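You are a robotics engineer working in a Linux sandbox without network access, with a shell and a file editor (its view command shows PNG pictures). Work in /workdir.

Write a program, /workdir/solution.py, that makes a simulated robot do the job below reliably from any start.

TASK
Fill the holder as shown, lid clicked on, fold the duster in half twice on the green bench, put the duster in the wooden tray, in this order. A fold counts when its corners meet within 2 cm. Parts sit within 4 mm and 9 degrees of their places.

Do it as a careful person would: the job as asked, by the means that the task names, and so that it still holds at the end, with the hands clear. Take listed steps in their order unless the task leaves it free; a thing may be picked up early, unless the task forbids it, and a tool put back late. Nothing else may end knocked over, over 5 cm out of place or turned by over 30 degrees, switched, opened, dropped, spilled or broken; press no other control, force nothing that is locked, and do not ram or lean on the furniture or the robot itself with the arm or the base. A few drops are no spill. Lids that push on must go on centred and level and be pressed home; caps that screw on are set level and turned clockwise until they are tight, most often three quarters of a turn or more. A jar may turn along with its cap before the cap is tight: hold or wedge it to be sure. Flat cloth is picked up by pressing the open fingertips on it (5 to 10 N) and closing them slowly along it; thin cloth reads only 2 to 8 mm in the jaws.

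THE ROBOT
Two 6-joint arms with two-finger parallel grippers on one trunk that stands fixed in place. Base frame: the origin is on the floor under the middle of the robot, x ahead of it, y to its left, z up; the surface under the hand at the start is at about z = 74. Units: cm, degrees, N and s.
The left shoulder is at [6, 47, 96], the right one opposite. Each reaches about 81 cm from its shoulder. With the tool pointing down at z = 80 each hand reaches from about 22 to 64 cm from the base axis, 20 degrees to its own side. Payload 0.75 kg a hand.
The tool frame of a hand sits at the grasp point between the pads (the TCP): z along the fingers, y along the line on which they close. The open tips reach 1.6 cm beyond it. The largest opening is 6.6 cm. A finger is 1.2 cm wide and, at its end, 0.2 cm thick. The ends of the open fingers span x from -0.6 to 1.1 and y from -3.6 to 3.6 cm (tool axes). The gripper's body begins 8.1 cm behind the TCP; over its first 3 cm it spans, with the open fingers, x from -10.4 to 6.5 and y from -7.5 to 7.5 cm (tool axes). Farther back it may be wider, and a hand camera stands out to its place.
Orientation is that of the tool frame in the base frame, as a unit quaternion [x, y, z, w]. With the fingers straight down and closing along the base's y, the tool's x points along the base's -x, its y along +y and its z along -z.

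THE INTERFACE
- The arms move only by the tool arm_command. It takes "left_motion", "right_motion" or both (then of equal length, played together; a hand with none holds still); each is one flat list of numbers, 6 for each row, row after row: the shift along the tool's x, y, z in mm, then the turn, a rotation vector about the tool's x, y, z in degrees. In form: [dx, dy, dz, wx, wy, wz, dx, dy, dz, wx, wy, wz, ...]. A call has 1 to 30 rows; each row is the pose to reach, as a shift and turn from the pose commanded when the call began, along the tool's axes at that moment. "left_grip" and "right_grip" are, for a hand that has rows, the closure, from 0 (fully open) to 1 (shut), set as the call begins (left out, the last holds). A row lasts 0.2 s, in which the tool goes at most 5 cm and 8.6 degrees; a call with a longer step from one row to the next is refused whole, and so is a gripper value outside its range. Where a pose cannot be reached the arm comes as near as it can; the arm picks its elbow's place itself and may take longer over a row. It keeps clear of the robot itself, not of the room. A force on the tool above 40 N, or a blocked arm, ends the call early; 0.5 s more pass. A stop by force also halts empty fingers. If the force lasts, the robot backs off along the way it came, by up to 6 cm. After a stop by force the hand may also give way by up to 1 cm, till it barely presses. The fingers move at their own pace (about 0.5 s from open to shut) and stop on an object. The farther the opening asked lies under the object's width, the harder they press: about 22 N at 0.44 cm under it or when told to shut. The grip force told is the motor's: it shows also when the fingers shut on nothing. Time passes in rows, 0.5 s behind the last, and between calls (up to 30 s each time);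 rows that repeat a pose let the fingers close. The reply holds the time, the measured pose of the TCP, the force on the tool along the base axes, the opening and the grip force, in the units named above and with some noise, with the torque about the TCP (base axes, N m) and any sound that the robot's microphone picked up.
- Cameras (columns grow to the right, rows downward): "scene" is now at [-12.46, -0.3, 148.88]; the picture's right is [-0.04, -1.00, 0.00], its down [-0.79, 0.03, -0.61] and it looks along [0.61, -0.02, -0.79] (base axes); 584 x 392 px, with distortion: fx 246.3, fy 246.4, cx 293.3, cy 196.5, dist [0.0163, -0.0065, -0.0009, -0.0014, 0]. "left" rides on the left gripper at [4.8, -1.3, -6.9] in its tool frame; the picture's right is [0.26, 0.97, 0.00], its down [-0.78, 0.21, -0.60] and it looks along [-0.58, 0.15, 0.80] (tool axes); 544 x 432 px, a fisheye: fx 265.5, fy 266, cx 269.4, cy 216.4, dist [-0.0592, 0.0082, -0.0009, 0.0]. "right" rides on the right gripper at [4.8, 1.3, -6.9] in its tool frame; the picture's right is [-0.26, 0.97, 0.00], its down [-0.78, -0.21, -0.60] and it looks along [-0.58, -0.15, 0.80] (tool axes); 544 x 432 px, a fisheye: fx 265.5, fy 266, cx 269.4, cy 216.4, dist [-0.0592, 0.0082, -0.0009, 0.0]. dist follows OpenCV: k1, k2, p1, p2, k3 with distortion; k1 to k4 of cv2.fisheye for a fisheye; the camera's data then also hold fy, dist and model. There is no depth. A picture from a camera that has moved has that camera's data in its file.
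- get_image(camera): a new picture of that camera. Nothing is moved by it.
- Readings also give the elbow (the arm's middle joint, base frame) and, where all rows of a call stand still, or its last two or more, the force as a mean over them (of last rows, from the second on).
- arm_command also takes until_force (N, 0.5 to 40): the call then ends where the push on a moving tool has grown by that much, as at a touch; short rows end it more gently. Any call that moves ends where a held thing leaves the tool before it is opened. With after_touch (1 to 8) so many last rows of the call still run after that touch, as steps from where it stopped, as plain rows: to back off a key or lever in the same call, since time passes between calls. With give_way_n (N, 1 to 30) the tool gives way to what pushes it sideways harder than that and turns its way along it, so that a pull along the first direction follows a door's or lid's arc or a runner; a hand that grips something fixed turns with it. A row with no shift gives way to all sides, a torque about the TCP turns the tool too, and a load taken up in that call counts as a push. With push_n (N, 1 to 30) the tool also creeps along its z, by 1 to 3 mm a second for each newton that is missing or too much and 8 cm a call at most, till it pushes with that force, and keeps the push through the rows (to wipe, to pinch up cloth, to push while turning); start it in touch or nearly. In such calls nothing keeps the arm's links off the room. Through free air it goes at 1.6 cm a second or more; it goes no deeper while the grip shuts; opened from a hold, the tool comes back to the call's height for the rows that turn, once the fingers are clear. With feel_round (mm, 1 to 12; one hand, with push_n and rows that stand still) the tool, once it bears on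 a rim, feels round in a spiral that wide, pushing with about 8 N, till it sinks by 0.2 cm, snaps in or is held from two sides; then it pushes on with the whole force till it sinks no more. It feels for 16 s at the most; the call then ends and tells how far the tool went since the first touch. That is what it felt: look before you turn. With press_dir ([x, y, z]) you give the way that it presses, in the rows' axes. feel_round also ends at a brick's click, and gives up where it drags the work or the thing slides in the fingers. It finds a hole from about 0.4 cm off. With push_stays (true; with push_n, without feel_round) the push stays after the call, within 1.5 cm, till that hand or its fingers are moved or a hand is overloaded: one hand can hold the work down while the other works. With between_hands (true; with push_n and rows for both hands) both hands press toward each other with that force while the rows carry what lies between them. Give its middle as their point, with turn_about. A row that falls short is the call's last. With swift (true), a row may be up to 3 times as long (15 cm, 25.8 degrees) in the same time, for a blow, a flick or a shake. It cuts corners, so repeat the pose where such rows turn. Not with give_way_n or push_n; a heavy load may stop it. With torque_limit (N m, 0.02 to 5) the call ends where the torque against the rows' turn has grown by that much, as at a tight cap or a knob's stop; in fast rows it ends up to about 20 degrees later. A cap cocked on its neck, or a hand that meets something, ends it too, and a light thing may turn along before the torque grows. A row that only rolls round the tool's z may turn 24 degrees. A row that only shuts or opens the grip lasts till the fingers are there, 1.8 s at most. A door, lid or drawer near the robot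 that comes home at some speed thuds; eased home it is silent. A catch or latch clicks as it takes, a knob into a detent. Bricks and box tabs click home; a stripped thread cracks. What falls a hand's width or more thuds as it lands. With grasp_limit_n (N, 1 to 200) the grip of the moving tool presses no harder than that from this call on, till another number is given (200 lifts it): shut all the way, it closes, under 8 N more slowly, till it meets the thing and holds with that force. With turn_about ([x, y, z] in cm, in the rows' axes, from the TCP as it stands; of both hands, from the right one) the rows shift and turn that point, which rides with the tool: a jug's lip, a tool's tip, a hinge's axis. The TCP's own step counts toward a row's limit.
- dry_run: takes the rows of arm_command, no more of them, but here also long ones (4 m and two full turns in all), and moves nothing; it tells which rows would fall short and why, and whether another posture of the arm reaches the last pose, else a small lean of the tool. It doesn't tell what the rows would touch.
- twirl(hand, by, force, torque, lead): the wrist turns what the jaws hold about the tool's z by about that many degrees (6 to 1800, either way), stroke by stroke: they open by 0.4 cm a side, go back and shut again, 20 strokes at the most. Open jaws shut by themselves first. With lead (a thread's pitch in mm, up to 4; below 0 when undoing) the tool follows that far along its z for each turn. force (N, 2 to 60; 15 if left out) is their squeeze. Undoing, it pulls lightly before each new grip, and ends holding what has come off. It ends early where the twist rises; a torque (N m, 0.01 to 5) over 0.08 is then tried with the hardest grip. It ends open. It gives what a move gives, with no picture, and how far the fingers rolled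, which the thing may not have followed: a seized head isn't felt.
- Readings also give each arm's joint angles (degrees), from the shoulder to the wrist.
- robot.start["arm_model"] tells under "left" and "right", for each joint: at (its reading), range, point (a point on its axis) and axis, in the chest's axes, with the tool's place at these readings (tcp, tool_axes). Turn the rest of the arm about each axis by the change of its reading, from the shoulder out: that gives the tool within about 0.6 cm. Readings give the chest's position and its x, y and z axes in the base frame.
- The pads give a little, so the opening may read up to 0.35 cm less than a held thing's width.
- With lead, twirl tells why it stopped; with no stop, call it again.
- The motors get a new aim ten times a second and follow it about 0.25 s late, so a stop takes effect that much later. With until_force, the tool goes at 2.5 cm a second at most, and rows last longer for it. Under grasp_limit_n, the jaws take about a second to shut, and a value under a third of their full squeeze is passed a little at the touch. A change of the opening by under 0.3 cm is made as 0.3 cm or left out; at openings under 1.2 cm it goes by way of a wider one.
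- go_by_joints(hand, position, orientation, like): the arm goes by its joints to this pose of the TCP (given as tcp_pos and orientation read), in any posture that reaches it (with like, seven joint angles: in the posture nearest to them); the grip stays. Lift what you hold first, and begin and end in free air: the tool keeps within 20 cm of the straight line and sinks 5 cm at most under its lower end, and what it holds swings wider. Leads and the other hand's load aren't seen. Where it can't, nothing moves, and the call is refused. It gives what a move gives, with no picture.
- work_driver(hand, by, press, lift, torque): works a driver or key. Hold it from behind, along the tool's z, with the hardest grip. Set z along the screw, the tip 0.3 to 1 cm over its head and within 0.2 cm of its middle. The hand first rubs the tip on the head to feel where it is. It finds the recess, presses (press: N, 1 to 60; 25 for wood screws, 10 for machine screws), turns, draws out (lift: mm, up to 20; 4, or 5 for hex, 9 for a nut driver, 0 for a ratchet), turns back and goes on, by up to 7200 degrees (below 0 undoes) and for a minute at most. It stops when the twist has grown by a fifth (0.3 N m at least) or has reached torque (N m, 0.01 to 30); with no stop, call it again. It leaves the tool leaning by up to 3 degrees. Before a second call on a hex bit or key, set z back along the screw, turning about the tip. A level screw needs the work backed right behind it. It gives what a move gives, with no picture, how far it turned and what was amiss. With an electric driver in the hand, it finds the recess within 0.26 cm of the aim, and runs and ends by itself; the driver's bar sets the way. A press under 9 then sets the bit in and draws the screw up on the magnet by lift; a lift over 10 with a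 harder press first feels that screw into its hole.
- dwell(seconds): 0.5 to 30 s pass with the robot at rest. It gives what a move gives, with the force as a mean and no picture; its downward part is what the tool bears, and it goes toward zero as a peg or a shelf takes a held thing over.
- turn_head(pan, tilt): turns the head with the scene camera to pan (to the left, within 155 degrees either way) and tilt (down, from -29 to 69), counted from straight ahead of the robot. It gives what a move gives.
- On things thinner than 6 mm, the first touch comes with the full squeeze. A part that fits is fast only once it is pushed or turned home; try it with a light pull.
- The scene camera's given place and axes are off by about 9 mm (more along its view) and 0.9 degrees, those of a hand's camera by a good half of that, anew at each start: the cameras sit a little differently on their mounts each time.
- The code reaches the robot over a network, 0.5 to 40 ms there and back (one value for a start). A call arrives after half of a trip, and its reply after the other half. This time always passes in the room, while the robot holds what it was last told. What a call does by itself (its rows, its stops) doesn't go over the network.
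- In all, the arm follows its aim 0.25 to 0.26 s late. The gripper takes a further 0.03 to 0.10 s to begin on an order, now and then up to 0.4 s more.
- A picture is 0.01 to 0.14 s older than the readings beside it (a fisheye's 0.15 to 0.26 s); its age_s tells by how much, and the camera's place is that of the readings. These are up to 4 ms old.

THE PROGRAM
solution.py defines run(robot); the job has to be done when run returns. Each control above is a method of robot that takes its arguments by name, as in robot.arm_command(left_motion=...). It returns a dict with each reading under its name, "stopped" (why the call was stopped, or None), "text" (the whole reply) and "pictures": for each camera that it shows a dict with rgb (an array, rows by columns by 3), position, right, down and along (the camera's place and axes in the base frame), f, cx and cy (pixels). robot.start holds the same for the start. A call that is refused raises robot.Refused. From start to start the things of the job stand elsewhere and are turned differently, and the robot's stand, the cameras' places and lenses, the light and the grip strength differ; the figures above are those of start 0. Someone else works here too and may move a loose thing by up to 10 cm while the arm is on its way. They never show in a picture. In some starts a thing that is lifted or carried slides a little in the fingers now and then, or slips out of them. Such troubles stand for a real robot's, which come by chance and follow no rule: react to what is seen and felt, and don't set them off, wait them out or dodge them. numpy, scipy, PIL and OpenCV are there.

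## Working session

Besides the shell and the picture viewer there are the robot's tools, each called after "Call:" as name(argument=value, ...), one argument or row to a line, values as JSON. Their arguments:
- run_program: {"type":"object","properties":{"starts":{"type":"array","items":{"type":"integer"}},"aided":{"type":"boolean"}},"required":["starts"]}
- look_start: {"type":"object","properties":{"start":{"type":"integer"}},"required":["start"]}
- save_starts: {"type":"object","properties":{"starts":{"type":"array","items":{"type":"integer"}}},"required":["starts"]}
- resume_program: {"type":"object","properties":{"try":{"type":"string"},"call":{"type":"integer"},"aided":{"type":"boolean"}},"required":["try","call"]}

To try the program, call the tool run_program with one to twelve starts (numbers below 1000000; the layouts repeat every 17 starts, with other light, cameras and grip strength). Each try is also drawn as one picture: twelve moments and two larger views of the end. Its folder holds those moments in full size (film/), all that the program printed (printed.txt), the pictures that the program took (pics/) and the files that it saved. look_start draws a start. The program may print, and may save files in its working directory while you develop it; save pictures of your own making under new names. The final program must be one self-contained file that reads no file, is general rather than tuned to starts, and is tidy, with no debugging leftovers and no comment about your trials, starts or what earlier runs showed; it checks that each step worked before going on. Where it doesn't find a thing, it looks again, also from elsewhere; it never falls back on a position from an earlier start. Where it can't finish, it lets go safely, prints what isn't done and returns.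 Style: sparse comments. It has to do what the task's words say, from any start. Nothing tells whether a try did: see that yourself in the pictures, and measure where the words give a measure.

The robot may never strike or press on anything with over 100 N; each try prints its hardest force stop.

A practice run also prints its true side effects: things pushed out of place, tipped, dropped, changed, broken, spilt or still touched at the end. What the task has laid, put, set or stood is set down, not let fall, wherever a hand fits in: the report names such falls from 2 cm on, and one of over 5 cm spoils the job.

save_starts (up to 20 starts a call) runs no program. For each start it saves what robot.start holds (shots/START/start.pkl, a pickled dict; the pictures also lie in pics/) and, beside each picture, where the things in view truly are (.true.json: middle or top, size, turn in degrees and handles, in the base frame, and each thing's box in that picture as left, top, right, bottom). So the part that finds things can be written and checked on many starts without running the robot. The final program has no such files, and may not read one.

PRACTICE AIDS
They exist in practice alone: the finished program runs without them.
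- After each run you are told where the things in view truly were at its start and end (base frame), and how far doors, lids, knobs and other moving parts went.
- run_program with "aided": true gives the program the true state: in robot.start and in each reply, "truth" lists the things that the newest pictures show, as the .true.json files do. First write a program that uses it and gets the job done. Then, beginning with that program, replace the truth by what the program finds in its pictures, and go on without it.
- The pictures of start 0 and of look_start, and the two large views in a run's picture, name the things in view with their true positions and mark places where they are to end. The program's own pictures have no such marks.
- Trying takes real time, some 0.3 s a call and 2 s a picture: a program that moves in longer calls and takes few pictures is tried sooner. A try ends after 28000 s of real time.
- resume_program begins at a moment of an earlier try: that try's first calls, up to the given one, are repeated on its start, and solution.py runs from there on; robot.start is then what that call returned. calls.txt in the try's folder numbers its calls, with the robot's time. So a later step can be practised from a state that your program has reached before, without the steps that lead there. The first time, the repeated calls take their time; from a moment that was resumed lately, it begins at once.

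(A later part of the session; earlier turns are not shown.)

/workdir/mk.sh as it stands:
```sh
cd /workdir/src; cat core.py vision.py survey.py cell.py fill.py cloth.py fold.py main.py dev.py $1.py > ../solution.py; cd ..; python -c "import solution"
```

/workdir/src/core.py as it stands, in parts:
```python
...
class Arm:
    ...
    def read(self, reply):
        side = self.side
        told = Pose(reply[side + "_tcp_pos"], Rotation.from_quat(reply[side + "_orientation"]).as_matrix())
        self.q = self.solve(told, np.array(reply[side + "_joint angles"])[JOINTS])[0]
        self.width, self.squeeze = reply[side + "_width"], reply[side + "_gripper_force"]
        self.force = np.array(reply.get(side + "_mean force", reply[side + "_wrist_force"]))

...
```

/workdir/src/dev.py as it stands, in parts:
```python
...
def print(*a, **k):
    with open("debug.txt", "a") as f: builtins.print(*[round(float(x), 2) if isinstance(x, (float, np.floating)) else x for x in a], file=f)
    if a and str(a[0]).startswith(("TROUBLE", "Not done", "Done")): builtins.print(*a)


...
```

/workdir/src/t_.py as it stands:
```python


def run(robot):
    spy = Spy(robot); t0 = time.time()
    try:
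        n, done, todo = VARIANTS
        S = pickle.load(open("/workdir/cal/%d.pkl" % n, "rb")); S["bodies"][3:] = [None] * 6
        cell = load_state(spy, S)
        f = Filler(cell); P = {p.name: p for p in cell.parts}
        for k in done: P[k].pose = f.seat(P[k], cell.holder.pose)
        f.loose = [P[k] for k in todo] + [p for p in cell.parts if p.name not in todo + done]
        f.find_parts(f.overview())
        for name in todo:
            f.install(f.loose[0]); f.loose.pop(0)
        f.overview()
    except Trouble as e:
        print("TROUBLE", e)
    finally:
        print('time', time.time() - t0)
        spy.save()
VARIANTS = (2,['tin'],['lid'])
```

View /workdir/pics/a.png

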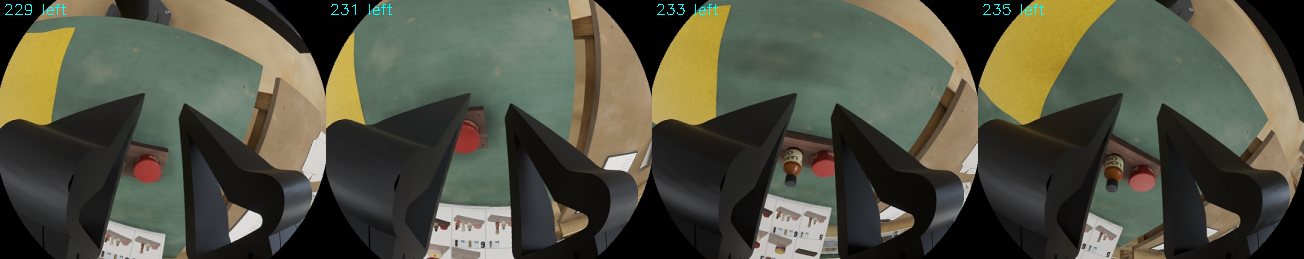

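```bash
cd /workdir; cat ld.py; cat src/x7.py; cat mf.sh; cat src/t_fast.py; for n in 119 120 121 122 123; do echo == $n; python ld.py $n; done 2>&1 | cut -c1-170
```

```text
import sys,glob,re,numpy as np
for a in sys.argv[1:]:
  rows=[]
  for d in sorted(glob.glob('/workdir/runs/%s_*'%a),key=lambda d:int(d.split('start')[1])):
    T=open(d+'/debug.txt').read().split('\n'); num=lambda l:[float(x) for x in re.findall(r'-?\d+\.?\d*',l)]
    v=re.sub(r"[{}' ]",'',T[0][2:]) if T[0].startswith('V') else ''
    heel=' '.join('%.2f'%np.mean(num(l)[2:4]) for l in T if ' heel' in l)
    res=[re.sub(r'.* c3 \S+ \S+ ','',l).replace('ALL ','=') for l in T if 'outline' in l and 'ALL' in l]
    v+=' '+''.join(re.sub(r'.*\] \[|[ \]]','',l) for l in T[3:] if l.startswith('plan') and not re.search(r'\(-[89]\d',l))[-14:]
    bad=[l.strip()[:70] for l in T if 'SETBACK' in l or 'TROUBLE' in l]
    print(d.split('start')[1].ljust(3),v,'h',heel,'|',' | '.join(res),*bad[:3])

def truth(f):
    d = f.cell.robot.truth['duster']; return np.array(d['own_corners']), np.array(d['centre'])

def tug(f, at=(3.3, -3.3), yaw=-45, wide=4.0, force=7.0, lift=0.8, move=None, arm='left', lean=0):
    cell, rig = f.cell, f.rig; arm = getattr(f, arm)
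    C, mid = truth(f)
    miss = (C[[0, 2, 3]].max(0) / 2 + C[[0, 2, 3]].min(0) / 2 - C[1]) * (1, 1, 0) if move is None else np.r_[move, 0]
    spot = C[1] * (1, 1, 0) + np.r_[at, BENCH + 0.3]
    tool = fingertips(spot, downward(yaw, lean))
    rig.grip(arm, wide)
    cell.travel(arm, tool @ LOOKOUT, floor=82); SNAP(f, 'look %s' % miss, (arm.side,))
    f.bear(arm, tool, force)
    rig.grip(arm, 0, grasp_limit_n=30); SNAP(f, 'pinched %s' % arm.width, (arm.side,))
    rig.go(arm, tool.shifted(lift * UP), step=0.5)
    rig.go(arm, tool.shifted(lift * UP + miss), tool.shifted(miss - 0.2 * UP), step=0.5, pressing=True); SNAP(f, 'moved', (arm.side,))
    rig.grip(arm, wide + 0.5)
    rig.go(arm, arm.pose.shifted(3 * UP), tool @ LOOKOUT); SNAP(f, 'off', (arm.side,))

def exp(f):
    f.survey()
    for a in ARGS: tug(f, **a)
cd /workdir; (cat src/t_fast.py; [ -n "$2" ] && cat src/$2.py; echo "VARIANTS = $1") > src/t_.py; sh mk.sh t_


def run(robot):
    import glob
    spy = Spy(robot); t0 = time.time()
    try:
        key = lambda s: np.r_[s["left_tcp_pos"], s["right_tcp_pos"], s["pictures"]["scene"]["position"], s["pictures"]["scene"]["f"]]
        all = {int(f.split('/')[-1][:-4]): pickle.load(open(f, "rb")) for f in glob.glob("/workdir/cal/*.pkl")}
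        n = min(all, key=lambda n: np.abs(key(all[n]["start"]) - key(robot.start)).sum())
        S = all[n]; S["bodies"][3:] = [None] * 6
        cell = load_state(spy, S)
        for arm in cell.rig.arms: arm.lag = np.zeros(6)
        for starts, v in VARIANTS:
            if n in starts: V.update(v); print("V", v)
        cell.park(*cell.rig.arms)
        f = Folder(cell)
        f.fold_twice()
        if V.get('stow', 1): f.stow()
    except Trouble as e:
        print("TROUBLE", e)
    finally:
        print('time', time.time() - t0)
        robot.turn_head(pan=150, tilt=-20)
        spy.save()
== 119
Traceback (most recent call last):
  File "/workdir/ld.py", line 5, in <module>
    T=open(d+'/debug.txt').read().split('\n'); num=lambda l:[float(x) for x in re.findall(r'-?\d+\.?\d*',l)]
      ~~~~^^^^^^^^^^^^^^^^
FileNotFoundError: [Errno 2] No such file or directory: '/workdir/runs/119_start51/debug.txt'
== 120
0   rs:0.45 (-1,25),(-1,0) h 0.10 | x 3.4 -1.0 0 y -0.5 -0.4 2.0 =4.4 | x 0.4 -0.5 0.1 y -1.0 -0.4 1.6 =2.7
2   rs:0.45 12,25),(-12,0) h 0.30 0.05 0.30 -0.60 | x 0 -0.7 -0.7 y 1.2 2.7 2.6 =2.8 | x -0.2 -0.1 -0.2 y 1.2 2.7 2.6 =2.7 SETBACK the duster is not in both hands
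3   rs:0.45 (0,25),(0,0) h 0.10 | x 1.5 -0.2 -0.3 y -0.6 -1.2 0.3 =2.0 | x 0.8 0.2 0.2 y -0.3 -1.2 -0.1 =1.3
4   rs:0.45 (0,25),(0,0) h 0.00 0.05 0.30 | x 0.1 -0.6 0 y -1.6 -0.4 1.7 =3.3 | x 0 -0.3 0.3 y -1.0 -1.1 0.9 =2.0
8   rs:0.45 (1,25),(1,0) h 0.25 | x 0.3 0.4 -0.3 y 1.1 0.6 0 =1.3 | x 0.7 0.1 -0.1 y 1.1 0.3 0 =1.4
9   rs:0.45 (1,25),(1,0) h 0.40 0.15 | x 0.7 0.8 0.3 y 0.7 3.1 4.1 =4.1 | x 0.7 3.2 0.3 y 0.9 3.5 3.3 =4.8
12  rs:0.45 (1,25),(1,0) h -0.05 0.30 | x 1.3 0.4 -0.5 y 1.9 0.7 0.1 =2.5 | x 1.2 0.4 0 y 1.9 -0.1 -0.5 =2.7
13  rs:0.45 (1,25),(1,0) h 0.30 0.10 | x 0.1 0.1 -0.1 y 0.8 -0.5 -0.1 =1.3 | x 0.2 -0.1 0 y 1.0 -0.8 -0.5 =1.9
34  rs:0.45 (1,25),(1,0) h -0.10 0.05 0.45 0.15 | x -0.6 2.4 3.9 y -1.8 1.9 3.9 =7.3 | x -0.6 3.2 3.7 y -1.3 1.9 3.5 =6.4
36  rs:0.45 (1,25),(1,0) h 1.61 |  SETBACK the left hand can't reach [56.8  5.8 75.8] TROUBLE the folded duster lies where the hand can't draw it into the t
38  rs:0.45 (1,25),(1,0) h -0.05 0.30 | x 0.3 -0.1 -0.1 y 1.2 0.7 1.4 =1.4 | x 0.6 0.2 0.4 y 1.2 0.4 0.7 =1.3
42  rs:0.45 (1,25),(1,0) h 0.20 | x 0.3 0.3 0 y -0.5 1.4 2.1 =2.6 | x 0.4 0.1 0.3 y 0 0.7 1.1 =1.2
== 121
0   lean:12,heel:0.58,stow:0 (-1,20),(-1,0) h 0.25 0.60 | x 0.2 0.4 -0.2 y 0.9 1.3 0.6 =1.4
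2   lean:12,heel:0.42,stow:0 (2,20),(2,0) h 0.50 | x 0.6 0.6 -0.1 y 1.4 0.1 0 =1.6
3   lean:12,heel:0.58,stow:0 (0,20),(0,0) h 0.65 | 
4   lean:12,heel:0.42,stow:0 (0,15),(0,0) h 0.40 | x 0.4 0.5 -0.2 y 1.1 0.1 -0.5 =1.7
8   lean:12,heel:0.58,stow:0 (-3,15),(-3,0) h 0.80 0.40 0.55 -0.91 | x 11.1 7.3 -0.5 y 15.3 12.7 2.4 =18.9 SETBACK the duster is not in both hands
9   lean:12,heel:0.42,stow:0 (1,15),(1,0) h 0.50 | x 0 0.2 -0.2 y 0.2 -0.4 -0.4 =0.7
12  lean:12,heel:0.58,stow:0 (1,12),(1,0) h 0.60 | x 0.9 0.2 0 y 1.2 0.4 -0.1 =1.6
13  lean:12,heel:0.42,stow:0 (0,15),(0,0) h 0.55 0.45 | x 0.1 0.4 -0.4 y 0.5 1.5 1.5 =1.6
34  lean:12,heel:0.42,stow:0 (1,20),(1,5) h 0.20 0.35 | x 0.7 0.9 0 y 1.2 1.0 1.4 =1.4
36  lean:12,heel:0.58,stow:0 0)(1,20),(1,0) h 0.75 0.55 -1.54 | x -0.4 -2.5 -4.4 y -0.2 -1.5 -2.9 =5.3 SETBACK the duster is not in both hands
38  lean:12,heel:0.58,stow:0 (1,20),(1,0) h 0.50 | x 0.2 -0.3 0.2 y -1.0 -0.1 1.4 =2.4
42  lean:12,heel:0.42,stow:0 (1,15),(1,0) h 0.50 | x 0.5 0.1 -0.4 y 1.2 -0.3 -0.7 =2.1
== 122
0    (0,15),(0,0) h 0.25 0.55 | x 0.2 2.3 0.1 y 0.1 0.4 0.6 =2.4 | x 0.2 1.8 0 y 0.3 0.3 0.2 =1.8
2    (2,20),(2,0) h 0.55 0.30 | x 0.3 0.8 0 y 1.4 1.3 0.2 =1.5 | x 0.8 0.4 0 y 1.3 0.8 -0.2 =1.7
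3    (0,15),(0,0) h 1.15 0.40 | x 0.5 -1.6 -0.7 y 0.9 -1.1 0.4 =2.9 | x 0.3 -0.9 -0.2 y 1.2 -1.3 0.1 =2.7
4    (-1,15),(-1,0) h 0.30 | x 0.5 0.5 -0.1 y 1.1 0.6 0.5 =1.2 | x 0.3 0.9 0.1 y 1.2 0.1 0 =1.3
8    (0,20),(0,0) h 0.45 | x 0.4 0.1 -0.4 y 0.8 1.2 1.8 =1.8 | x 0.7 1.2 0 y 1.0 0.8 0.9 =1.5
9    (0,15),(0,-6) h 0.60 0.40 | x 1.0 -2.2 -3.4 y 1.1 0.1 0.5 =4.4 | x 1.3 -1.3 -3.1 y 1.1 0.8 0.7 =4.5
12   (1,15),(1,0) h 1.00 0.45 | x 1.0 1.1 0.3 y -0.3 2.0 2.2 =2.6 | x 0.8 1.5 0.3 y 0.2 2.3 2.0 =2.8
13   (0,20),(0,0) h 0.50 | x 0.2 -0.9 -0.5 y 0.6 -1.0 0.6 =2.0 | x 0 -0.2 -0.1 y 0.5 -1.4 -0.3 =1.9
34   (0,20),(0,5) h 0.35 | x 0.8 0.9 -0.1 y 0.1 -1.5 -1.4 =1.8 | x 0.5 0.3 -0.1 y 0 -1.3 -1.5 =1.7
36   (1,20),(1,0) h 0.55 0.45 | x 0.2 0.1 -0.2 y 0.3 2.7 2.7 =2.7 | x 0.2 0.5 0.3 y 0.7 1.8 1.8 =1.9
38   (0,15),(0,0) h 0.40 | x 0.3 0.3 -0.2 y 0.6 0 -0.2 =1.0 | x 0.1 0.1 -0.2 y 0.6 -0.5 -0.6 =1.2
42   (0,15),(0,0) h 0.40 | x 0.2 -0.1 -0.2 y 0.7 0.8 1.3 =1.3 | x 0.2 1.4 -0.1 y 0.7 1.0 0.8 =1.7
== 123
0   stow:0 (0,20),(0,5) h 0.20 0.20 0.70 0.30 | x 0.2 0.5 0 y 0.4 -0.2 0.5 =0.9
3   stow:0 (1,15),(1,0) h 1.10 0.40 | x -1.3 -1.2 -2.4 y -0.2 -0.5 -1.5 =2.8
4   stow:0 (1,20),(1,0) h 0.25 0.40 | x 0.5 0.2 -0.1 y 0.5 -0.1 0.4 =0.7
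8   stow:0 (0,15),(0,0) h 0.50 | x 0 -0.1 -0.3 y 0.5 -1.5 -0.8 =2.0
9   stow:0 (1,15),(1,0) h 0.45 | x 0.6 -0.3 -0.2 y 1.1 -0.7 0.3 =2.0
12  stow:0 (2,15),(2,0) h 0.35 | x 0.8 0.3 0.1 y 1.4 1.0 0.7 =1.6
13  stow:0 (0,20),(0,-6) h  |  TROUBLE the duster can't be drawn within reach
34  stow:0 (0,15),(0,0) h 0.30 | x 0.3 -0.1 -0.2 y 0.1 0.1 0.6 =0.7
38  stow:0 (1,20),(1,0) h 0.40 | x 0.2 0 -0.2 y 0.8 0 0.3 =0.9
42  stow:0 (2,20),(2,0) h 0.50 | x 0.1 0.2 -0.2 y 0.8 0.4 0.1 =0.8
```

```bash
cd /workdir; grep -n "heel\|band\|bear\|lifted\|hanging\|pinched\|outline\|AGAIN" runs/129_start62/debug.txt | cut -c1-160; echo; grep -n "pushed\|snap" runs/129_start5[2-7]/debug.txt runs/129_start6[23]/debug.txt | cut -c1-190
```

```text
170:246 outline area 1188 ext 34.3 33.8 c3 59.1 19.1 c0 -34.2 1.1 c1-2 -34.1 1.1 c2 -0.5 -34.3
174:   bear 0 [-0.1   0.07  0.21] tilt -0.22 F [ 0.01 -0.03  9.22]
175:   bear 0 [ 0.06 -0.04  0.16] tilt -0.16 F [0.89 0.71 8.71]
176:263 pinched c3 56.6 19.3 c0 -29.6 0.8 c1-2 -29.8 0.7 c2 0 -34.3 w 0.19 0.24
177:266 hanging c3 21.0 12.6 c0 0 -0.8 c1-2 -1.0 -1.0 c2 1.1 -34.0 w 0.19 0.22
179:278 outline area 656 ext 17.9 33.6 c3 30.9 12.8 c0 -0.7 -1.1 c1-2 3.6 -1.0 c2 -2.0 -34.3
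183:  band [0.04 0.07] [0. 0.]
184:   bear 1 [-0.09  0.02  0.12] tilt 0.08 F [-0.99  2.37  7.96]
185:  heel [-0.25 -0.26] [-0.25 -0.26] 0.02
186:   bear 3 [ 0.   -0.01  0.19] tilt -0.11 F [-0.73 -0.45  7.54]
187:302 pinched c3 30.3 10.6 c0 0.4 -0.5 c1-2 3.8 -1.4 c2 -1.8 -30.2 w 0.17 0.84
188:  lifted 0.04 [ 0.    0.1  -1.21]
189:307 hanging c3 21.3 -0.2 x 0.9 -0.9 -1.0 y -0.2 -3.4 0 z 1.2 -0.2 0.1 ALL 3.9 w 0.17 0.19
191:319 outline area 336 ext 17.2 17.4 c3 29.2 -1.1 x 0.1 -0.6 0 y -0.6 -2.6 0.5 ALL 3.2
198:347 outline area 325 ext 17.4 16.7 c3 53.1 -26.5 x 0.3 -0.7 0.1 y -0.4 -3.0 0.4 ALL 3.5

runs/129_start52/debug.txt:67:   #119 {'heard': 'snap'} snap
runs/129_start52/debug.txt:68:  pushed 14 [-5.26  1.41 12.05] [0.51 0.06 0.23] #119 true [0.2 0.1 4.4] tilt 1
runs/129_start53/debug.txt:55:   #106 {'heard': 'snap'} snap
runs/129_start53/debug.txt:56:  pushed 14 [-5.9   0.71 11.89] [ 0.41 -0.03  0.13] #106 true [0.2 0.  4.3] tilt 2
runs/129_start54/debug.txt:63:   #109 {'heard': 'snap'} snap
runs/129_start54/debug.txt:64:  pushed 14 [-4.99  0.19 12.76] [ 0.42 -0.11 -0.04] #109 true [0.2 0.1 4.2] tilt 0
runs/129_start55/debug.txt:62:   #97 {'heard': 'snap'} snap
runs/129_start55/debug.txt:63:  pushed 14 [-5.6   1.03 12.36] [ 0.48 -0.1  -0.03] #97 true [ 0.2 -0.2  4.3] tilt 1
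runs/129_start56/debug.txt:56:   #101 {'heard': 'snap'} snap
runs/129_start56/debug.txt:57:  pushed 14 [-6.37  2.8  10.93] [ 0.17 -0.04  0.36] #101 true [ 0.1 -0.2  4.4] tilt 0
runs/129_start57/debug.txt:50:   #91 {'heard': 'snap'} snap
runs/129_start57/debug.txt:51:  pushed 14 [-6.61  0.59 12.58] [0.09 0.   0.13] #91 true [0.1 0.1 4.4] tilt 0
runs/129_start62/debug.txt:63:   #110 {'heard': 'snap'} snap
runs/129_start62/debug.txt:64:  pushed 14 [-6.66  0.21 12.33] [ 0.29 -0.12  0.17] #110 true [0.2 0.  4.3] tilt 1
runs/129_start63/debug.txt:52:   #102 {'heard': 'snap'} snap
runs/129_start63/debug.txt:53:  pushed 14 [-3.91  1.3  13.54] [ 0.41 -0.02  0.24] #102 true [ 0.2 -0.2  4.4] tilt 0
```

```bash
cd /workdir; for f in $(grep -l " moved " runs/*/debug.txt); do echo == $f; grep -h "outline\|pinched\| moved \| off " $f | cut -c1-140 | tail -12; done 2>/dev/null | head -150; ls src states cal
```

```text
== runs/094_start13/debug.txt
2 outline area 309 ext 17.4 15.4 c3 27.5 0 x 0.4 2.7 0 y 0.4 1.4 -0.1 ALL 3.1
10 pinched c3 28.2 0.8 x 0.5 3.2 0.1 y 0.4 1.3 -0.1 ALL 3.5 w 0.0 3.27
14 moved c3 28.0 0.7 x 0.5 2.7 0.1 y 0.5 1.5 0 ALL 3.1
17 off c3 28.0 0.7 x 0.5 2.7 0.1 y 0.5 1.5 0 ALL 3.1
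== runs/095_start13/debug.txt
2 outline area 309 ext 17.4 15.4 c3 27.5 0 x 0.4 2.7 0 y 0.4 1.4 -0.1 ALL 3.1
15 pinched c3 28.1 0.6 x 0.4 3.2 0 y 0.4 0.3 0 z -0.1 2.3 0.1 ALL 4.0 w 0.3 3.27
19 moved c3 27.5 0.5 x 0.5 0.8 0.1 y 0.5 -1.1 0.1 z 0 2.9 0.1 ALL 3.3
22 off c3 27.5 0.5 x 0.5 -0.3 0 y 0.5 -0.3 0 z 0 1.2 0.1 ALL 1.6
== runs/096_start8/debug.txt
2 outline area 315 ext 16.6 17.3 c3 27.8 1.7 x 0.3 0.2 -0.1 y 1.4 -0.7 -1.2 ALL 2.6
11 pinched 0.23 c3 27.7 1.6 x 0.3 0.3 -0.1 y 1.3 -1.7 -1.2 z -0.1 1.5 0 ALL 3.4 w 0.23 3.27
14 moved c3 27.7 1.9 x 0.3 1.4 0 y 1.3 0 -1.1 z -0.1 2.5 0.1 ALL 3.1
17 off c3 27.7 1.9 x 0.3 0.8 -0.1 y 1.3 0.6 -1.0 ALL 2.3
== runs/098_start8/debug.txt
2 outline area 316 ext 16.4 17.2 c3 27.8 1.7 x 0.3 0.2 -0.1 y 1.4 -0.7 -1.2 ALL 2.6
11 pinched 0.23 c3 27.8 2.0 x 0.5 -0.2 -0.4 y 1.3 -2.6 -2.0 z -0.1 0.5 0 ALL 4.0 w 3.23 0.23
14 moved c3 28.2 2.8 x 0.5 0.3 -0.1 y 1.2 -1.4 -1.4 ALL 2.7
17 off c3 28.2 2.8 x 0.5 0.3 -0.1 y 1.2 -1.3 -1.4 ALL 2.7
== runs/113_start42/debug.txt
2 outline area 312 ext 16.1 16.9 c3 27.3 1.6 x 0.9 0.6 -0.2 y 1.6 -0.6 -0.6 ALL 2.5
12 moved [-0.67  0.12 -0.04] F 1.1 c3 27.3 1.8 x 0.9 0.2 -0.4 y 1.5 -1.2 -1.0 ALL 2.8
14 off c3 27.3 1.9 x 0.9 0.2 -0.4 y 1.6 -1.2 -1.0 ALL 2.9
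22 moved [-0.47  0.04 -0.09] F 4.5 c3 27.3 1.9 x 0.9 0 -0.6 y 1.6 -1.6 -1.1 ALL 3.3
24 off c3 27.3 2.0 x 1.0 0 -0.5 y 1.5 -1.6 -1.1 ALL 3.3
32 moved [ 0.87  0.37 -0.03] F 3.3 c3 27.2 1.6 x 1.0 0 -0.5 y 1.7 -1.6 -1.2 ALL 3.5
34 off c3 27.2 1.7 x 1.0 0 -0.5 y 1.7 -1.6 -1.2 ALL 3.5
42 moved [ 0.93  0.34 -0.06] F 2.6 c3 27.3 1.4 x 0.9 0.1 -0.5 y 1.8 -1.6 -1.2 ALL 3.5
44 off c3 27.3 1.4 x 0.9 0 -0.5 y 1.9 -1.5 -1.2 ALL 3.5
== runs/114_start9/debug.txt
2 outline area 321 ext 18.1 16.4 c3 27.1 0.9 x 0.4 -0.4 0 y 0.3 0.1 2.1 ALL 2.1
11 moved [ 0.84  0.51 -0.01] F 7.0 c3 27.0 0.3 x 0.3 -0.2 -0.2 y 0.2 0.3 2.0 ALL 2.0
13 off c3 27.0 0.3 x 0.3 -0.2 -0.2 y 0.2 0.4 2.0 ALL 2.0
21 moved [0.88 0.41 0.  ] F 4.6 c3 27.1 0 x 0.3 -0.1 -0.2 y 0.3 0.4 2.0 ALL 2.0
23 off c3 27.1 0.1 x 0.3 -0.1 -0.2 y 0.2 0.4 2.0 ALL 2.0
33 moved [-0.51  0.12  0.01] F 2.7 c3 27.0 0.1 x 0.4 -0.1 -0.1 y 0.3 0.7 2.0 ALL 2.0
35 off c3 27.0 0.1 x 0.4 0 -0.1 y 0.3 0.7 2.0 ALL 2.0
cal:
0.pkl
12.pkl
13.pkl
14.pkl
2.pkl
3.pkl
34.pkl
35.pkl
36.pkl
37.pkl
38.pkl
4.pkl
41.pkl
42.pkl
44.pkl
47.pkl
7.pkl
8.pkl
9.pkl

src:
cell.py
cell_126.py
cloth.py
cloth_118.py
cloth_old.py
core.py
dev.py
e1.py
e10.py
e11.py
e12.py
e13.py
e14.py
e14_.py
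e15.py
e15_.py
e16.py
e16_.py
e17.py
e18.py
e19.py
e2.py
e20.py
e21.py
e22.py
e23.py
e24.py
e25.py
e26.py
e27.py
e28.py
e29.py
e3.py
e30.py
e4.py
e5.py
e6.py
e7.py
e8.py
e9.py
fill.py
fill_119.py
fill_126.py
fold.py
fold_049.py
fold_067.py
fold_083.py
fold_092.py
fold_103.py
fold_118.py
fold_121.py
fold_old.py
g.py
main.py
survey.py
t_.py
t_all.py
t_b1.py
t_b2.py
t_c.py
t_cal.py
t_cloth1.py
t_drop.py
t_fast.py
t_fill.py
t_fold.py
t_hand.py
t_model.py
t_mot.py
t_res.py
tow_t.py
v1.py
v2.py
v3.py
vision.py
vision_126.py
x.py
x1.py
x10.py
x11.py
x2.py
x3.py
x4.py
x5.py
x6.py
x7.py
x8.py
x9.py
x_.py
y1.py
y2.py

states:
c0.pkl
c12.pkl
c13.pkl
c14.pkl
c2.pkl
c3.pkl
c34.pkl
c35.pkl
c36.pkl
c37.pkl
c38.pkl
c4.pkl
c41.pkl
c42.pkl
c44.pkl
c47.pkl
c7.pkl
c8.pkl
c9.pkl
f14.pkl
f2.pkl
f3.pkl
f4.pkl
f8.pkl
f9.pkl
p14.pkl
p2.pkl
p3.pkl
p4.pkl
p8.pkl
p9.pkl
```

```bash
cd /workdir; cat > t90.py <<'E'
import sys,glob,re,numpy as np
num=lambda l:[float(x) for x in re.findall(r'-?\d+\.?\d*',l)]
rows=[]
for a in sys.argv[1:]:
  for d in sorted(glob.glob('/workdir/runs/%s_*'%a),key=lambda d:int(d.split('start')[1])):
    try: T=open(d+'/debug.txt').read().split('\n')
    except: continue
    f1=[l for l in T if 'outline' in l and 'c1-2' in l and abs(num(l.split('c0')[1])[0])<8]
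    band=[l for l in T if ' band' in l]; hang=[l for l in T if 'hanging' in l and 'ALL' in l]; res=[l for l in T if 'outline' in l and 'ALL' in l]
    pin=[l for l in T if 'pinched' in l and 'c1-2' in l and abs(num(l.split('c0')[1])[0])<8]
    heel=[l for l in T if ' heel' in l]
    if not(f1 and band and hang and res): continue
    f=num(f1[0].split('c0')[1].replace('c1-2','').replace('c2','')); p=num(pin[-1].split('c0')[1].replace('c1-2','').replace('c2',''))
    h=hang[-1].split(' x ')[1]; r=res[0].split(' x ')[1]
    print(d[-11:].replace('_start','_').lstrip('s/').ljust(7),'f1 %4.1f %4.1f | %4.1f %4.1f'%(f[0],f[2],f[1],f[3]),'band %.1f'%np.mean(num(band[-1])[2:]),'heel %.2f/%d'%(np.mean(num(heel[-1])[2:4]),len(heel)),'pin %4.1f %4.1f %4.1f %4.1f L %.1f w %.2f %.2f'%(p[0],p[2],p[1],p[3],-p[5],p[6],p[7]),'| H',h.split('ALL')[0],'|',r)
E
python t90.py 121 122 123 129
```

```text
121_0   f1 -0.5 -0.1 |  0.9  0.8 band 1.5 heel 0.60/2 pin -0.6  0.0  0.6  0.4 L 30.2 w 0.34 0.47 | H 0.3 -1.3 -1.3 y 0.4 -0.1 -0.7 z 0.1 0.6 -0.1  | 0.2 0.4 -0.2 y 0.9 1.3 0.6 ALL 1.4
121_2   f1  0.0  0.0 |  1.1  0.8 band 1.6 heel 0.50/1 pin  0.3  0.6  1.1  0.3 L 29.9 w 0.24 0.17 | H 0.3 -1.3 -1.0 y 0.6 -0.7 -0.6 z 0.4 0.9 0  | 0.6 0.6 -0.1 y 1.4 0.1 0 ALL 1.6
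121_4   f1 -0.4 -0.4 |  0.8  0.8 band 1.5 heel 0.40/1 pin  0.1 -0.1  0.9  0.5 L 29.9 w 0.35 0.22 | H 0 -2.3 -1.6 y 0.7 0.2 -0.5 z 0.2 0.9 -0.1  | 0.4 0.5 -0.2 y 1.1 0.1 -0.5 ALL 1.7
121_8   f1 -0.4  0.0 |  0.7  0.6 band 1.5 heel -0.91/4 pin -1.7  0.2 -1.0 -0.2 L 29.8 w 0.99 0.26 | H 1.6 1.9 -0.9 y 12.0 9.0 -1.5 z 5.1 3.2 0.4  | 11.1 7.3 -0.5 y 15.3 12.7 2.4 ALL 18.9
121_9   f1 -0.3 -0.5 |  1.0  0.9 band 1.4 heel 0.50/1 pin -0.3 -0.3  0.7  0.8 L 30.1 w 0.22 0.35 | H 0.1 -3.1 -3.0 y 0.1 -1.1 -1.1 z 0 0.6 0  | 0 0.2 -0.2 y 0.2 -0.4 -0.4 ALL 0.7
121_12  f1 -0.4 -0.3 |  0.8  0.8 band 1.5 heel 0.60/1 pin -0.3  0.1  0.7  0.5 L 30.1 w 0.30 0.16 | H 0.2 -2.7 -2.3 y 0.6 -0.8 -0.8 z 0.5 0.6 0.3  | 0.9 0.2 0 y 1.2 0.4 -0.1 ALL 1.6
121_13  f1 -0.4 -0.2 |  0.8  0.8 band 1.6 heel 0.45/2 pin  0.1  0.0  0.9  0.7 L 30.1 w 0.59 0.17 | H 0.8 -2.6 -2.5 y 0.2 -0.7 -0.5 z 0.2 0.8 -0.2  | 0.1 0.4 -0.4 y 0.5 1.5 1.5 ALL 1.6
121_34  f1 -0.2  0.1 |  0.6  0.5 band 1.7 heel 0.35/2 pin -0.2  0.4  0.3  0.6 L 30.2 w 0.30 0.18 | H 0 -3.5 -2.5 y 0.6 -1.2 -0.8 z 0.5 1.2 0.1  | 0.7 0.9 0 y 1.2 1.0 1.4 ALL 1.4
121_36  f1  0.0  0.0 |  0.8  0.8 band 2.3 heel -1.54/3 pin  0.0  0.0  0.7  0.7 L 29.3 w 0.43 0.20 | H 0.2 -2.3 -2.1 y -0.5 -2.2 -3.8 z -0.7 -1.5 -3.4  | -0.4 -2.5 -4.4 y -0.2 -1.5 -2.9 ALL 5.3
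121_38  f1 -0.3  0.0 |  0.7  0.6 band 1.7 heel 0.50/1 pin  0.3  0.5  0.9  0.2 L 30.1 w 0.19 0.18 | H 0.4 -1.9 -1.1 y -2.0 -1.5 0.2  | 0.2 -0.3 0.2 y -1.0 -0.1 1.4 ALL 2.4
121_42  f1 -0.3 -0.1 |  0.8  0.7 band 1.6 heel 0.50/1 pin  0.3 -0.1  0.9  0.7 L 30.3 w 0.76 0.28 | H 0.2 -1.7 -1.6 y 0.6 -0.8 -1.0 z 0.4 0.5 -0.1  | 0.5 0.1 -0.4 y 1.2 -0.3 -0.7 ALL 2.1
122_0   f1 -0.1  0.0 |  0.7  0.8 band 1.8 heel 0.55/2 pin -0.3  1.1  0.1  0.4 L 30.3 w 0.21 0.18 | H 0.7 -2.3 -2.3 y -0.1 -0.2 -0.6 z 0.1 3.1 0.1  | 0.2 2.3 0.1 y 0.1 0.4 0.6 ALL 2.4
122_2   f1 -0.3 -0.2 |  1.0  0.5 band 1.3 heel 0.30/2 pin -0.4  0.4  0.7  0.6 L 30.1 w 0.63 0.17 | H -0.1 -0.8 -0.5 y 0.8 0.9 0.2 z 0.1 0.9 -0.1  | 0.3 0.8 0 y 1.4 1.3 0.2 ALL 1.5
122_3   f1 -0.3 -0.4 |  0.8  0.7 band 0.0 heel 0.40/2 pin -0.3 -0.1  0.5  1.0 L 30.1 w 0.20 0.16 | H 0.6 -3.9 -3.5 y -0.4 -2.7 -0.5  | 0.5 -1.6 -0.7 y 0.9 -1.1 0.4 ALL 2.9
122_4   f1 -0.5 -0.2 |  0.8  0.7 band 1.6 heel 0.30/1 pin  0.0 -0.1  0.9  0.7 L 30.2 w 0.84 0.24 | H 0.1 -1.4 -1.3 y 0.6 -0.4 -0.4 z 0.3 0.7 0  | 0.5 0.5 -0.1 y 1.1 0.6 0.5 ALL 1.2
122_8   f1 -0.2  0.0 |  0.9  0.8 band 1.7 heel 0.45/1 pin  0.2  0.0  1.0  0.7 L 30.2 w 0.79 0.30 | H 0.4 -3.7 -3.1 y 0.4 -1.4 -0.9 z 0.5 0.9 0.1  | 0.4 0.1 -0.4 y 0.8 1.2 1.8 ALL 1.8
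122_9   f1  0.1 -0.1 |  0.9  0.9 band 1.7 heel 0.40/2 pin  0.2  0.2  0.9  1.0 L 30.0 w 0.31 0.35 | H 1.3 -3.5 -2.4 y 0.7 -1.8 -1.5 z -0.5 -1.5 -2.8  | 1.0 -2.2 -3.4 y 1.1 0.1 0.5 ALL 4.4
122_12  f1 -0.4 -0.4 |  0.8  0.7 band 0.0 heel 0.45/2 pin  0.5 -0.1  0.8  0.5 L 30.1 w 0.24 0.16 | H 1.2 -0.5 -0.4 y -1.6 1.0 1.6 z 0 0.8 0.1  | 1.0 1.1 0.3 y -0.3 2.0 2.2 ALL 2.6
122_13  f1 -0.3 -0.1 |  0.6  0.6 band 1.5 heel 0.50/1 pin  0.4  0.0  1.2  1.1 L 30.2 w 0.66 0.66 | H 0.6 -3.3 -2.3 y 0.2 -2.1 -0.7  | 0.2 -0.9 -0.5 y 0.6 -1.0 0.6 ALL 2.0
122_34  f1 -0.2  0.0 |  0.7  0.7 band 1.8 heel 0.35/1 pin  0.4  0.2  0.8  0.9 L 30.2 w 0.83 0.17 | H 0.3 -1.8 -1.2 y -0.5 -2.6 -2.4 z 0.6 1.2 0  | 0.8 0.9 -0.1 y 0.1 -1.5 -1.4 ALL 1.8
122_36  f1 -0.3  0.0 |  0.7  0.6 band 1.5 heel 0.45/2 pin -0.5  0.0  0.6  0.1 L 30.3 w 0.29 0.85 | H 0.1 -1.7 -0.9 y 0 1.1 1.0  | 0.2 0.1 -0.2 y 0.3 2.7 2.7 ALL 2.7
122_38  f1 -0.4  0.1 |  0.7  0.7 band 1.7 heel 0.40/1 pin  0.1  0.1  0.8  0.4 L 30.0 w 0.26 0.19 | H 0.3 -1.6 -1.6 y 0.3 -0.7 -1.0 z 0.2 0.8 -0.2  | 0.3 0.3 -0.2 y 0.6 0 -0.2 ALL 1.0
122_42  f1 -0.3 -0.1 |  0.8  0.6 band 1.4 heel 0.40/1 pin  0.1  0.0  1.0  0.6 L 30.0 w 0.37 0.57 | H 0.5 -2.2 -2.2 y 0.2 -1.1 -0.3  | 0.2 -0.1 -0.2 y 0.7 0.8 1.3 ALL 1.3
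123_0   f1 -0.2  0.0 |  0.6  0.7 band 1.7 heel 0.30/4 pin  0.1  0.1  0.4  0.8 L 30.3 w 0.57 0.21 | H 0.2 -2.9 -2.3 y 0 -1.5 -0.7 z 0.1 0.9 0.1  | 0.2 0.5 0 y 0.4 -0.2 0.5 ALL 0.9
123_3   f1 -0.3 -0.4 |  0.8  0.7 band 0.0 heel 0.40/2 pin -0.1 -0.8  1.4  1.7 L 27.7 w 0.22 0.20 | H 0.3 -3.4 -3.5 y -0.9 -2.3 -2.6 z -1.4 -0.3 -1.3  | -1.3 -1.2 -2.4 y -0.2 -0.5 -1.5 ALL 2.8
123_4   f1 -0.4  0.0 |  0.7  0.6 band 1.6 heel 0.40/2 pin  0.2  0.2  0.6  0.5 L 30.3 w 0.32 0.27 | H 0.5 -1.7 -1.3 y 0.1 -2.0 -1.3  | 0.5 0.2 -0.1 y 0.5 -0.1 0.4 ALL 0.7
123_8   f1 -0.2 -0.1 |  0.7  0.6 band 1.6 heel 0.50/1 pin  0.2  0.1  0.8  0.5 L 30.0 w 0.26 0.17 | H 0.1 -2.8 -2.4 y -0.1 -2.2 -1.4  | 0 -0.1 -0.3 y 0.5 -1.5 -0.8 ALL 2.0
123_9   f1 -0.2 -0.4 |  1.1  1.0 band 1.5 heel 0.45/1 pin  0.1  0.0  0.7  1.1 L 30.1 w 0.64 0.22 | H 0 -3.0 -2.3 y 0.6 -2.3 -1.1  | 0.6 -0.3 -0.2 y 1.1 -0.7 0.3 ALL 2.0
123_12  f1 -0.5 -0.4 |  0.8  0.8 band 1.4 heel 0.35/1 pin -0.4 -0.3  0.8  0.6 L 30.1 w 0.43 0.16 | H 0.2 -2.0 -1.9 y 0.9 0.1 -0.1 z 0 0.6 -0.1  | 0.8 0.3 0.1 y 1.4 1.0 0.7 ALL 1.6
123_34  f1 -0.3  0.1 |  0.6  0.5 band 1.6 heel 0.30/1 pin  0.0  0.1  0.7  0.4 L 30.0 w 0.26 0.18 | H 0.8 -2.7 -2.1 y -0.1 -1.8 -0.8  | 0.3 -0.1 -0.2 y 0.1 0.1 0.6 ALL 0.7
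123_38  f1 -0.1  0.0 |  0.8  0.6 band 1.7 heel 0.40/1 pin  0.3  0.1  0.9  0.5 L 29.9 w 0.28 0.19 | H 0.6 -2.2 -1.6 y 0.2 -1.5 -1.1  | 0.2 0 -0.2 y 0.8 0 0.3 ALL 0.9
123_42  f1 -0.3 -0.2 |  0.9  0.7 band 1.5 heel 0.50/1 pin -0.4 -0.2  0.8  0.5 L 30.2 w 0.30 0.18 | H 0.1 -1.5 -1.5 y 0.3 -0.5 -0.6 z 0 0.6 0  | 0.1 0.2 -0.2 y 0.8 0.4 0.1 ALL 0.8
129_53  f1 -0.1 -0.1 |  0.9  0.8 band 1.5 heel 0.30/2 pin  0.7 -0.5  1.4  2.2 L 27.7 w 0.23 0.20 | H 0.4 -2.0 -2.3 y 1.0 -1.4 -0.2 z 0 -0.3 -0.7  | 0.1 -0.6 -0.7 y 1.6 0.7 2.1 ALL 2.2
129_54  f1 -0.4 -0.4 |  0.7  0.7 band 1.4 heel 0.35/1 pin -0.1 -0.2  0.8  0.8 L 30.0 w 0.23 0.18 | H 0.2 -2.2 -1.3 y 0.4 -1.8 -1.2 z 0.2 0.5 0  | 0.3 -0.5 -0.7 y 0.8 -0.3 -0.2 ALL 1.4
129_55  f1 -0.3 -0.1 |  0.7  0.7 band 1.6 heel 0.30/1 pin  0.0  0.0  0.7  0.7 L 30.3 w 0.79 0.16 | H 0.1 -2.3 -1.3 y 0.4 -0.7 -1.5 z 0.4 1.0 -0.3  | 0.6 0.8 -0.2 y 1.2 0.6 -0.1 ALL 1.5
129_56  f1 -0.2 -0.2 |  0.8  0.7 band 1.6 heel 0.40/1 pin  0.2  0.7  0.9  0.2 L 30.1 w 0.54 0.19 | H 0.1 -2.7 -2.9 y 0.6 -2.4 -1.7 z 0.3 0.6 0  | 0.4 0.2 -0.3 y 1.2 -0.2 0.4 ALL 1.4
129_57  f1 -0.2  0.0 |  0.7  0.6 band 1.6 heel 0.35/1 pin  0.2  0.0  0.7  0.7 L 30.0 w 0.55 0.26 | H 0.1 -1.7 -1.7 y 0.4 0.1 0.2 z 0.4 1.2 -0.1  | 0.4 0.9 -0.1 y 1.0 1.9 1.8 ALL 2.1
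129_62  f1 -0.7  3.6 | -1.1 -1.0 band 0.0 heel -0.26/1 pin  0.4  3.8 -0.5 -1.4 L 30.2 w 0.17 0.84 | H 0.9 -0.9 -1.0 y -0.2 -3.4 0 z 1.2 -0.2 0.1  | 0.1 -0.6 0 y -0.6 -2.6 0.5 ALL 3.2
129_63  f1 -0.4 -0.3 |  0.7  0.7 band 1.5 heel 0.50/1 pin -0.2 -0.1  0.9  0.3 L 29.9 w 0.23 0.20 | H -0.1 -1.5 -0.9 y 0.7 -0.4 -0.9 z 0.1 0.6 -0.3  | 0.5 0 -0.6 y 1.5 0.8 0.3 ALL 1.6
```

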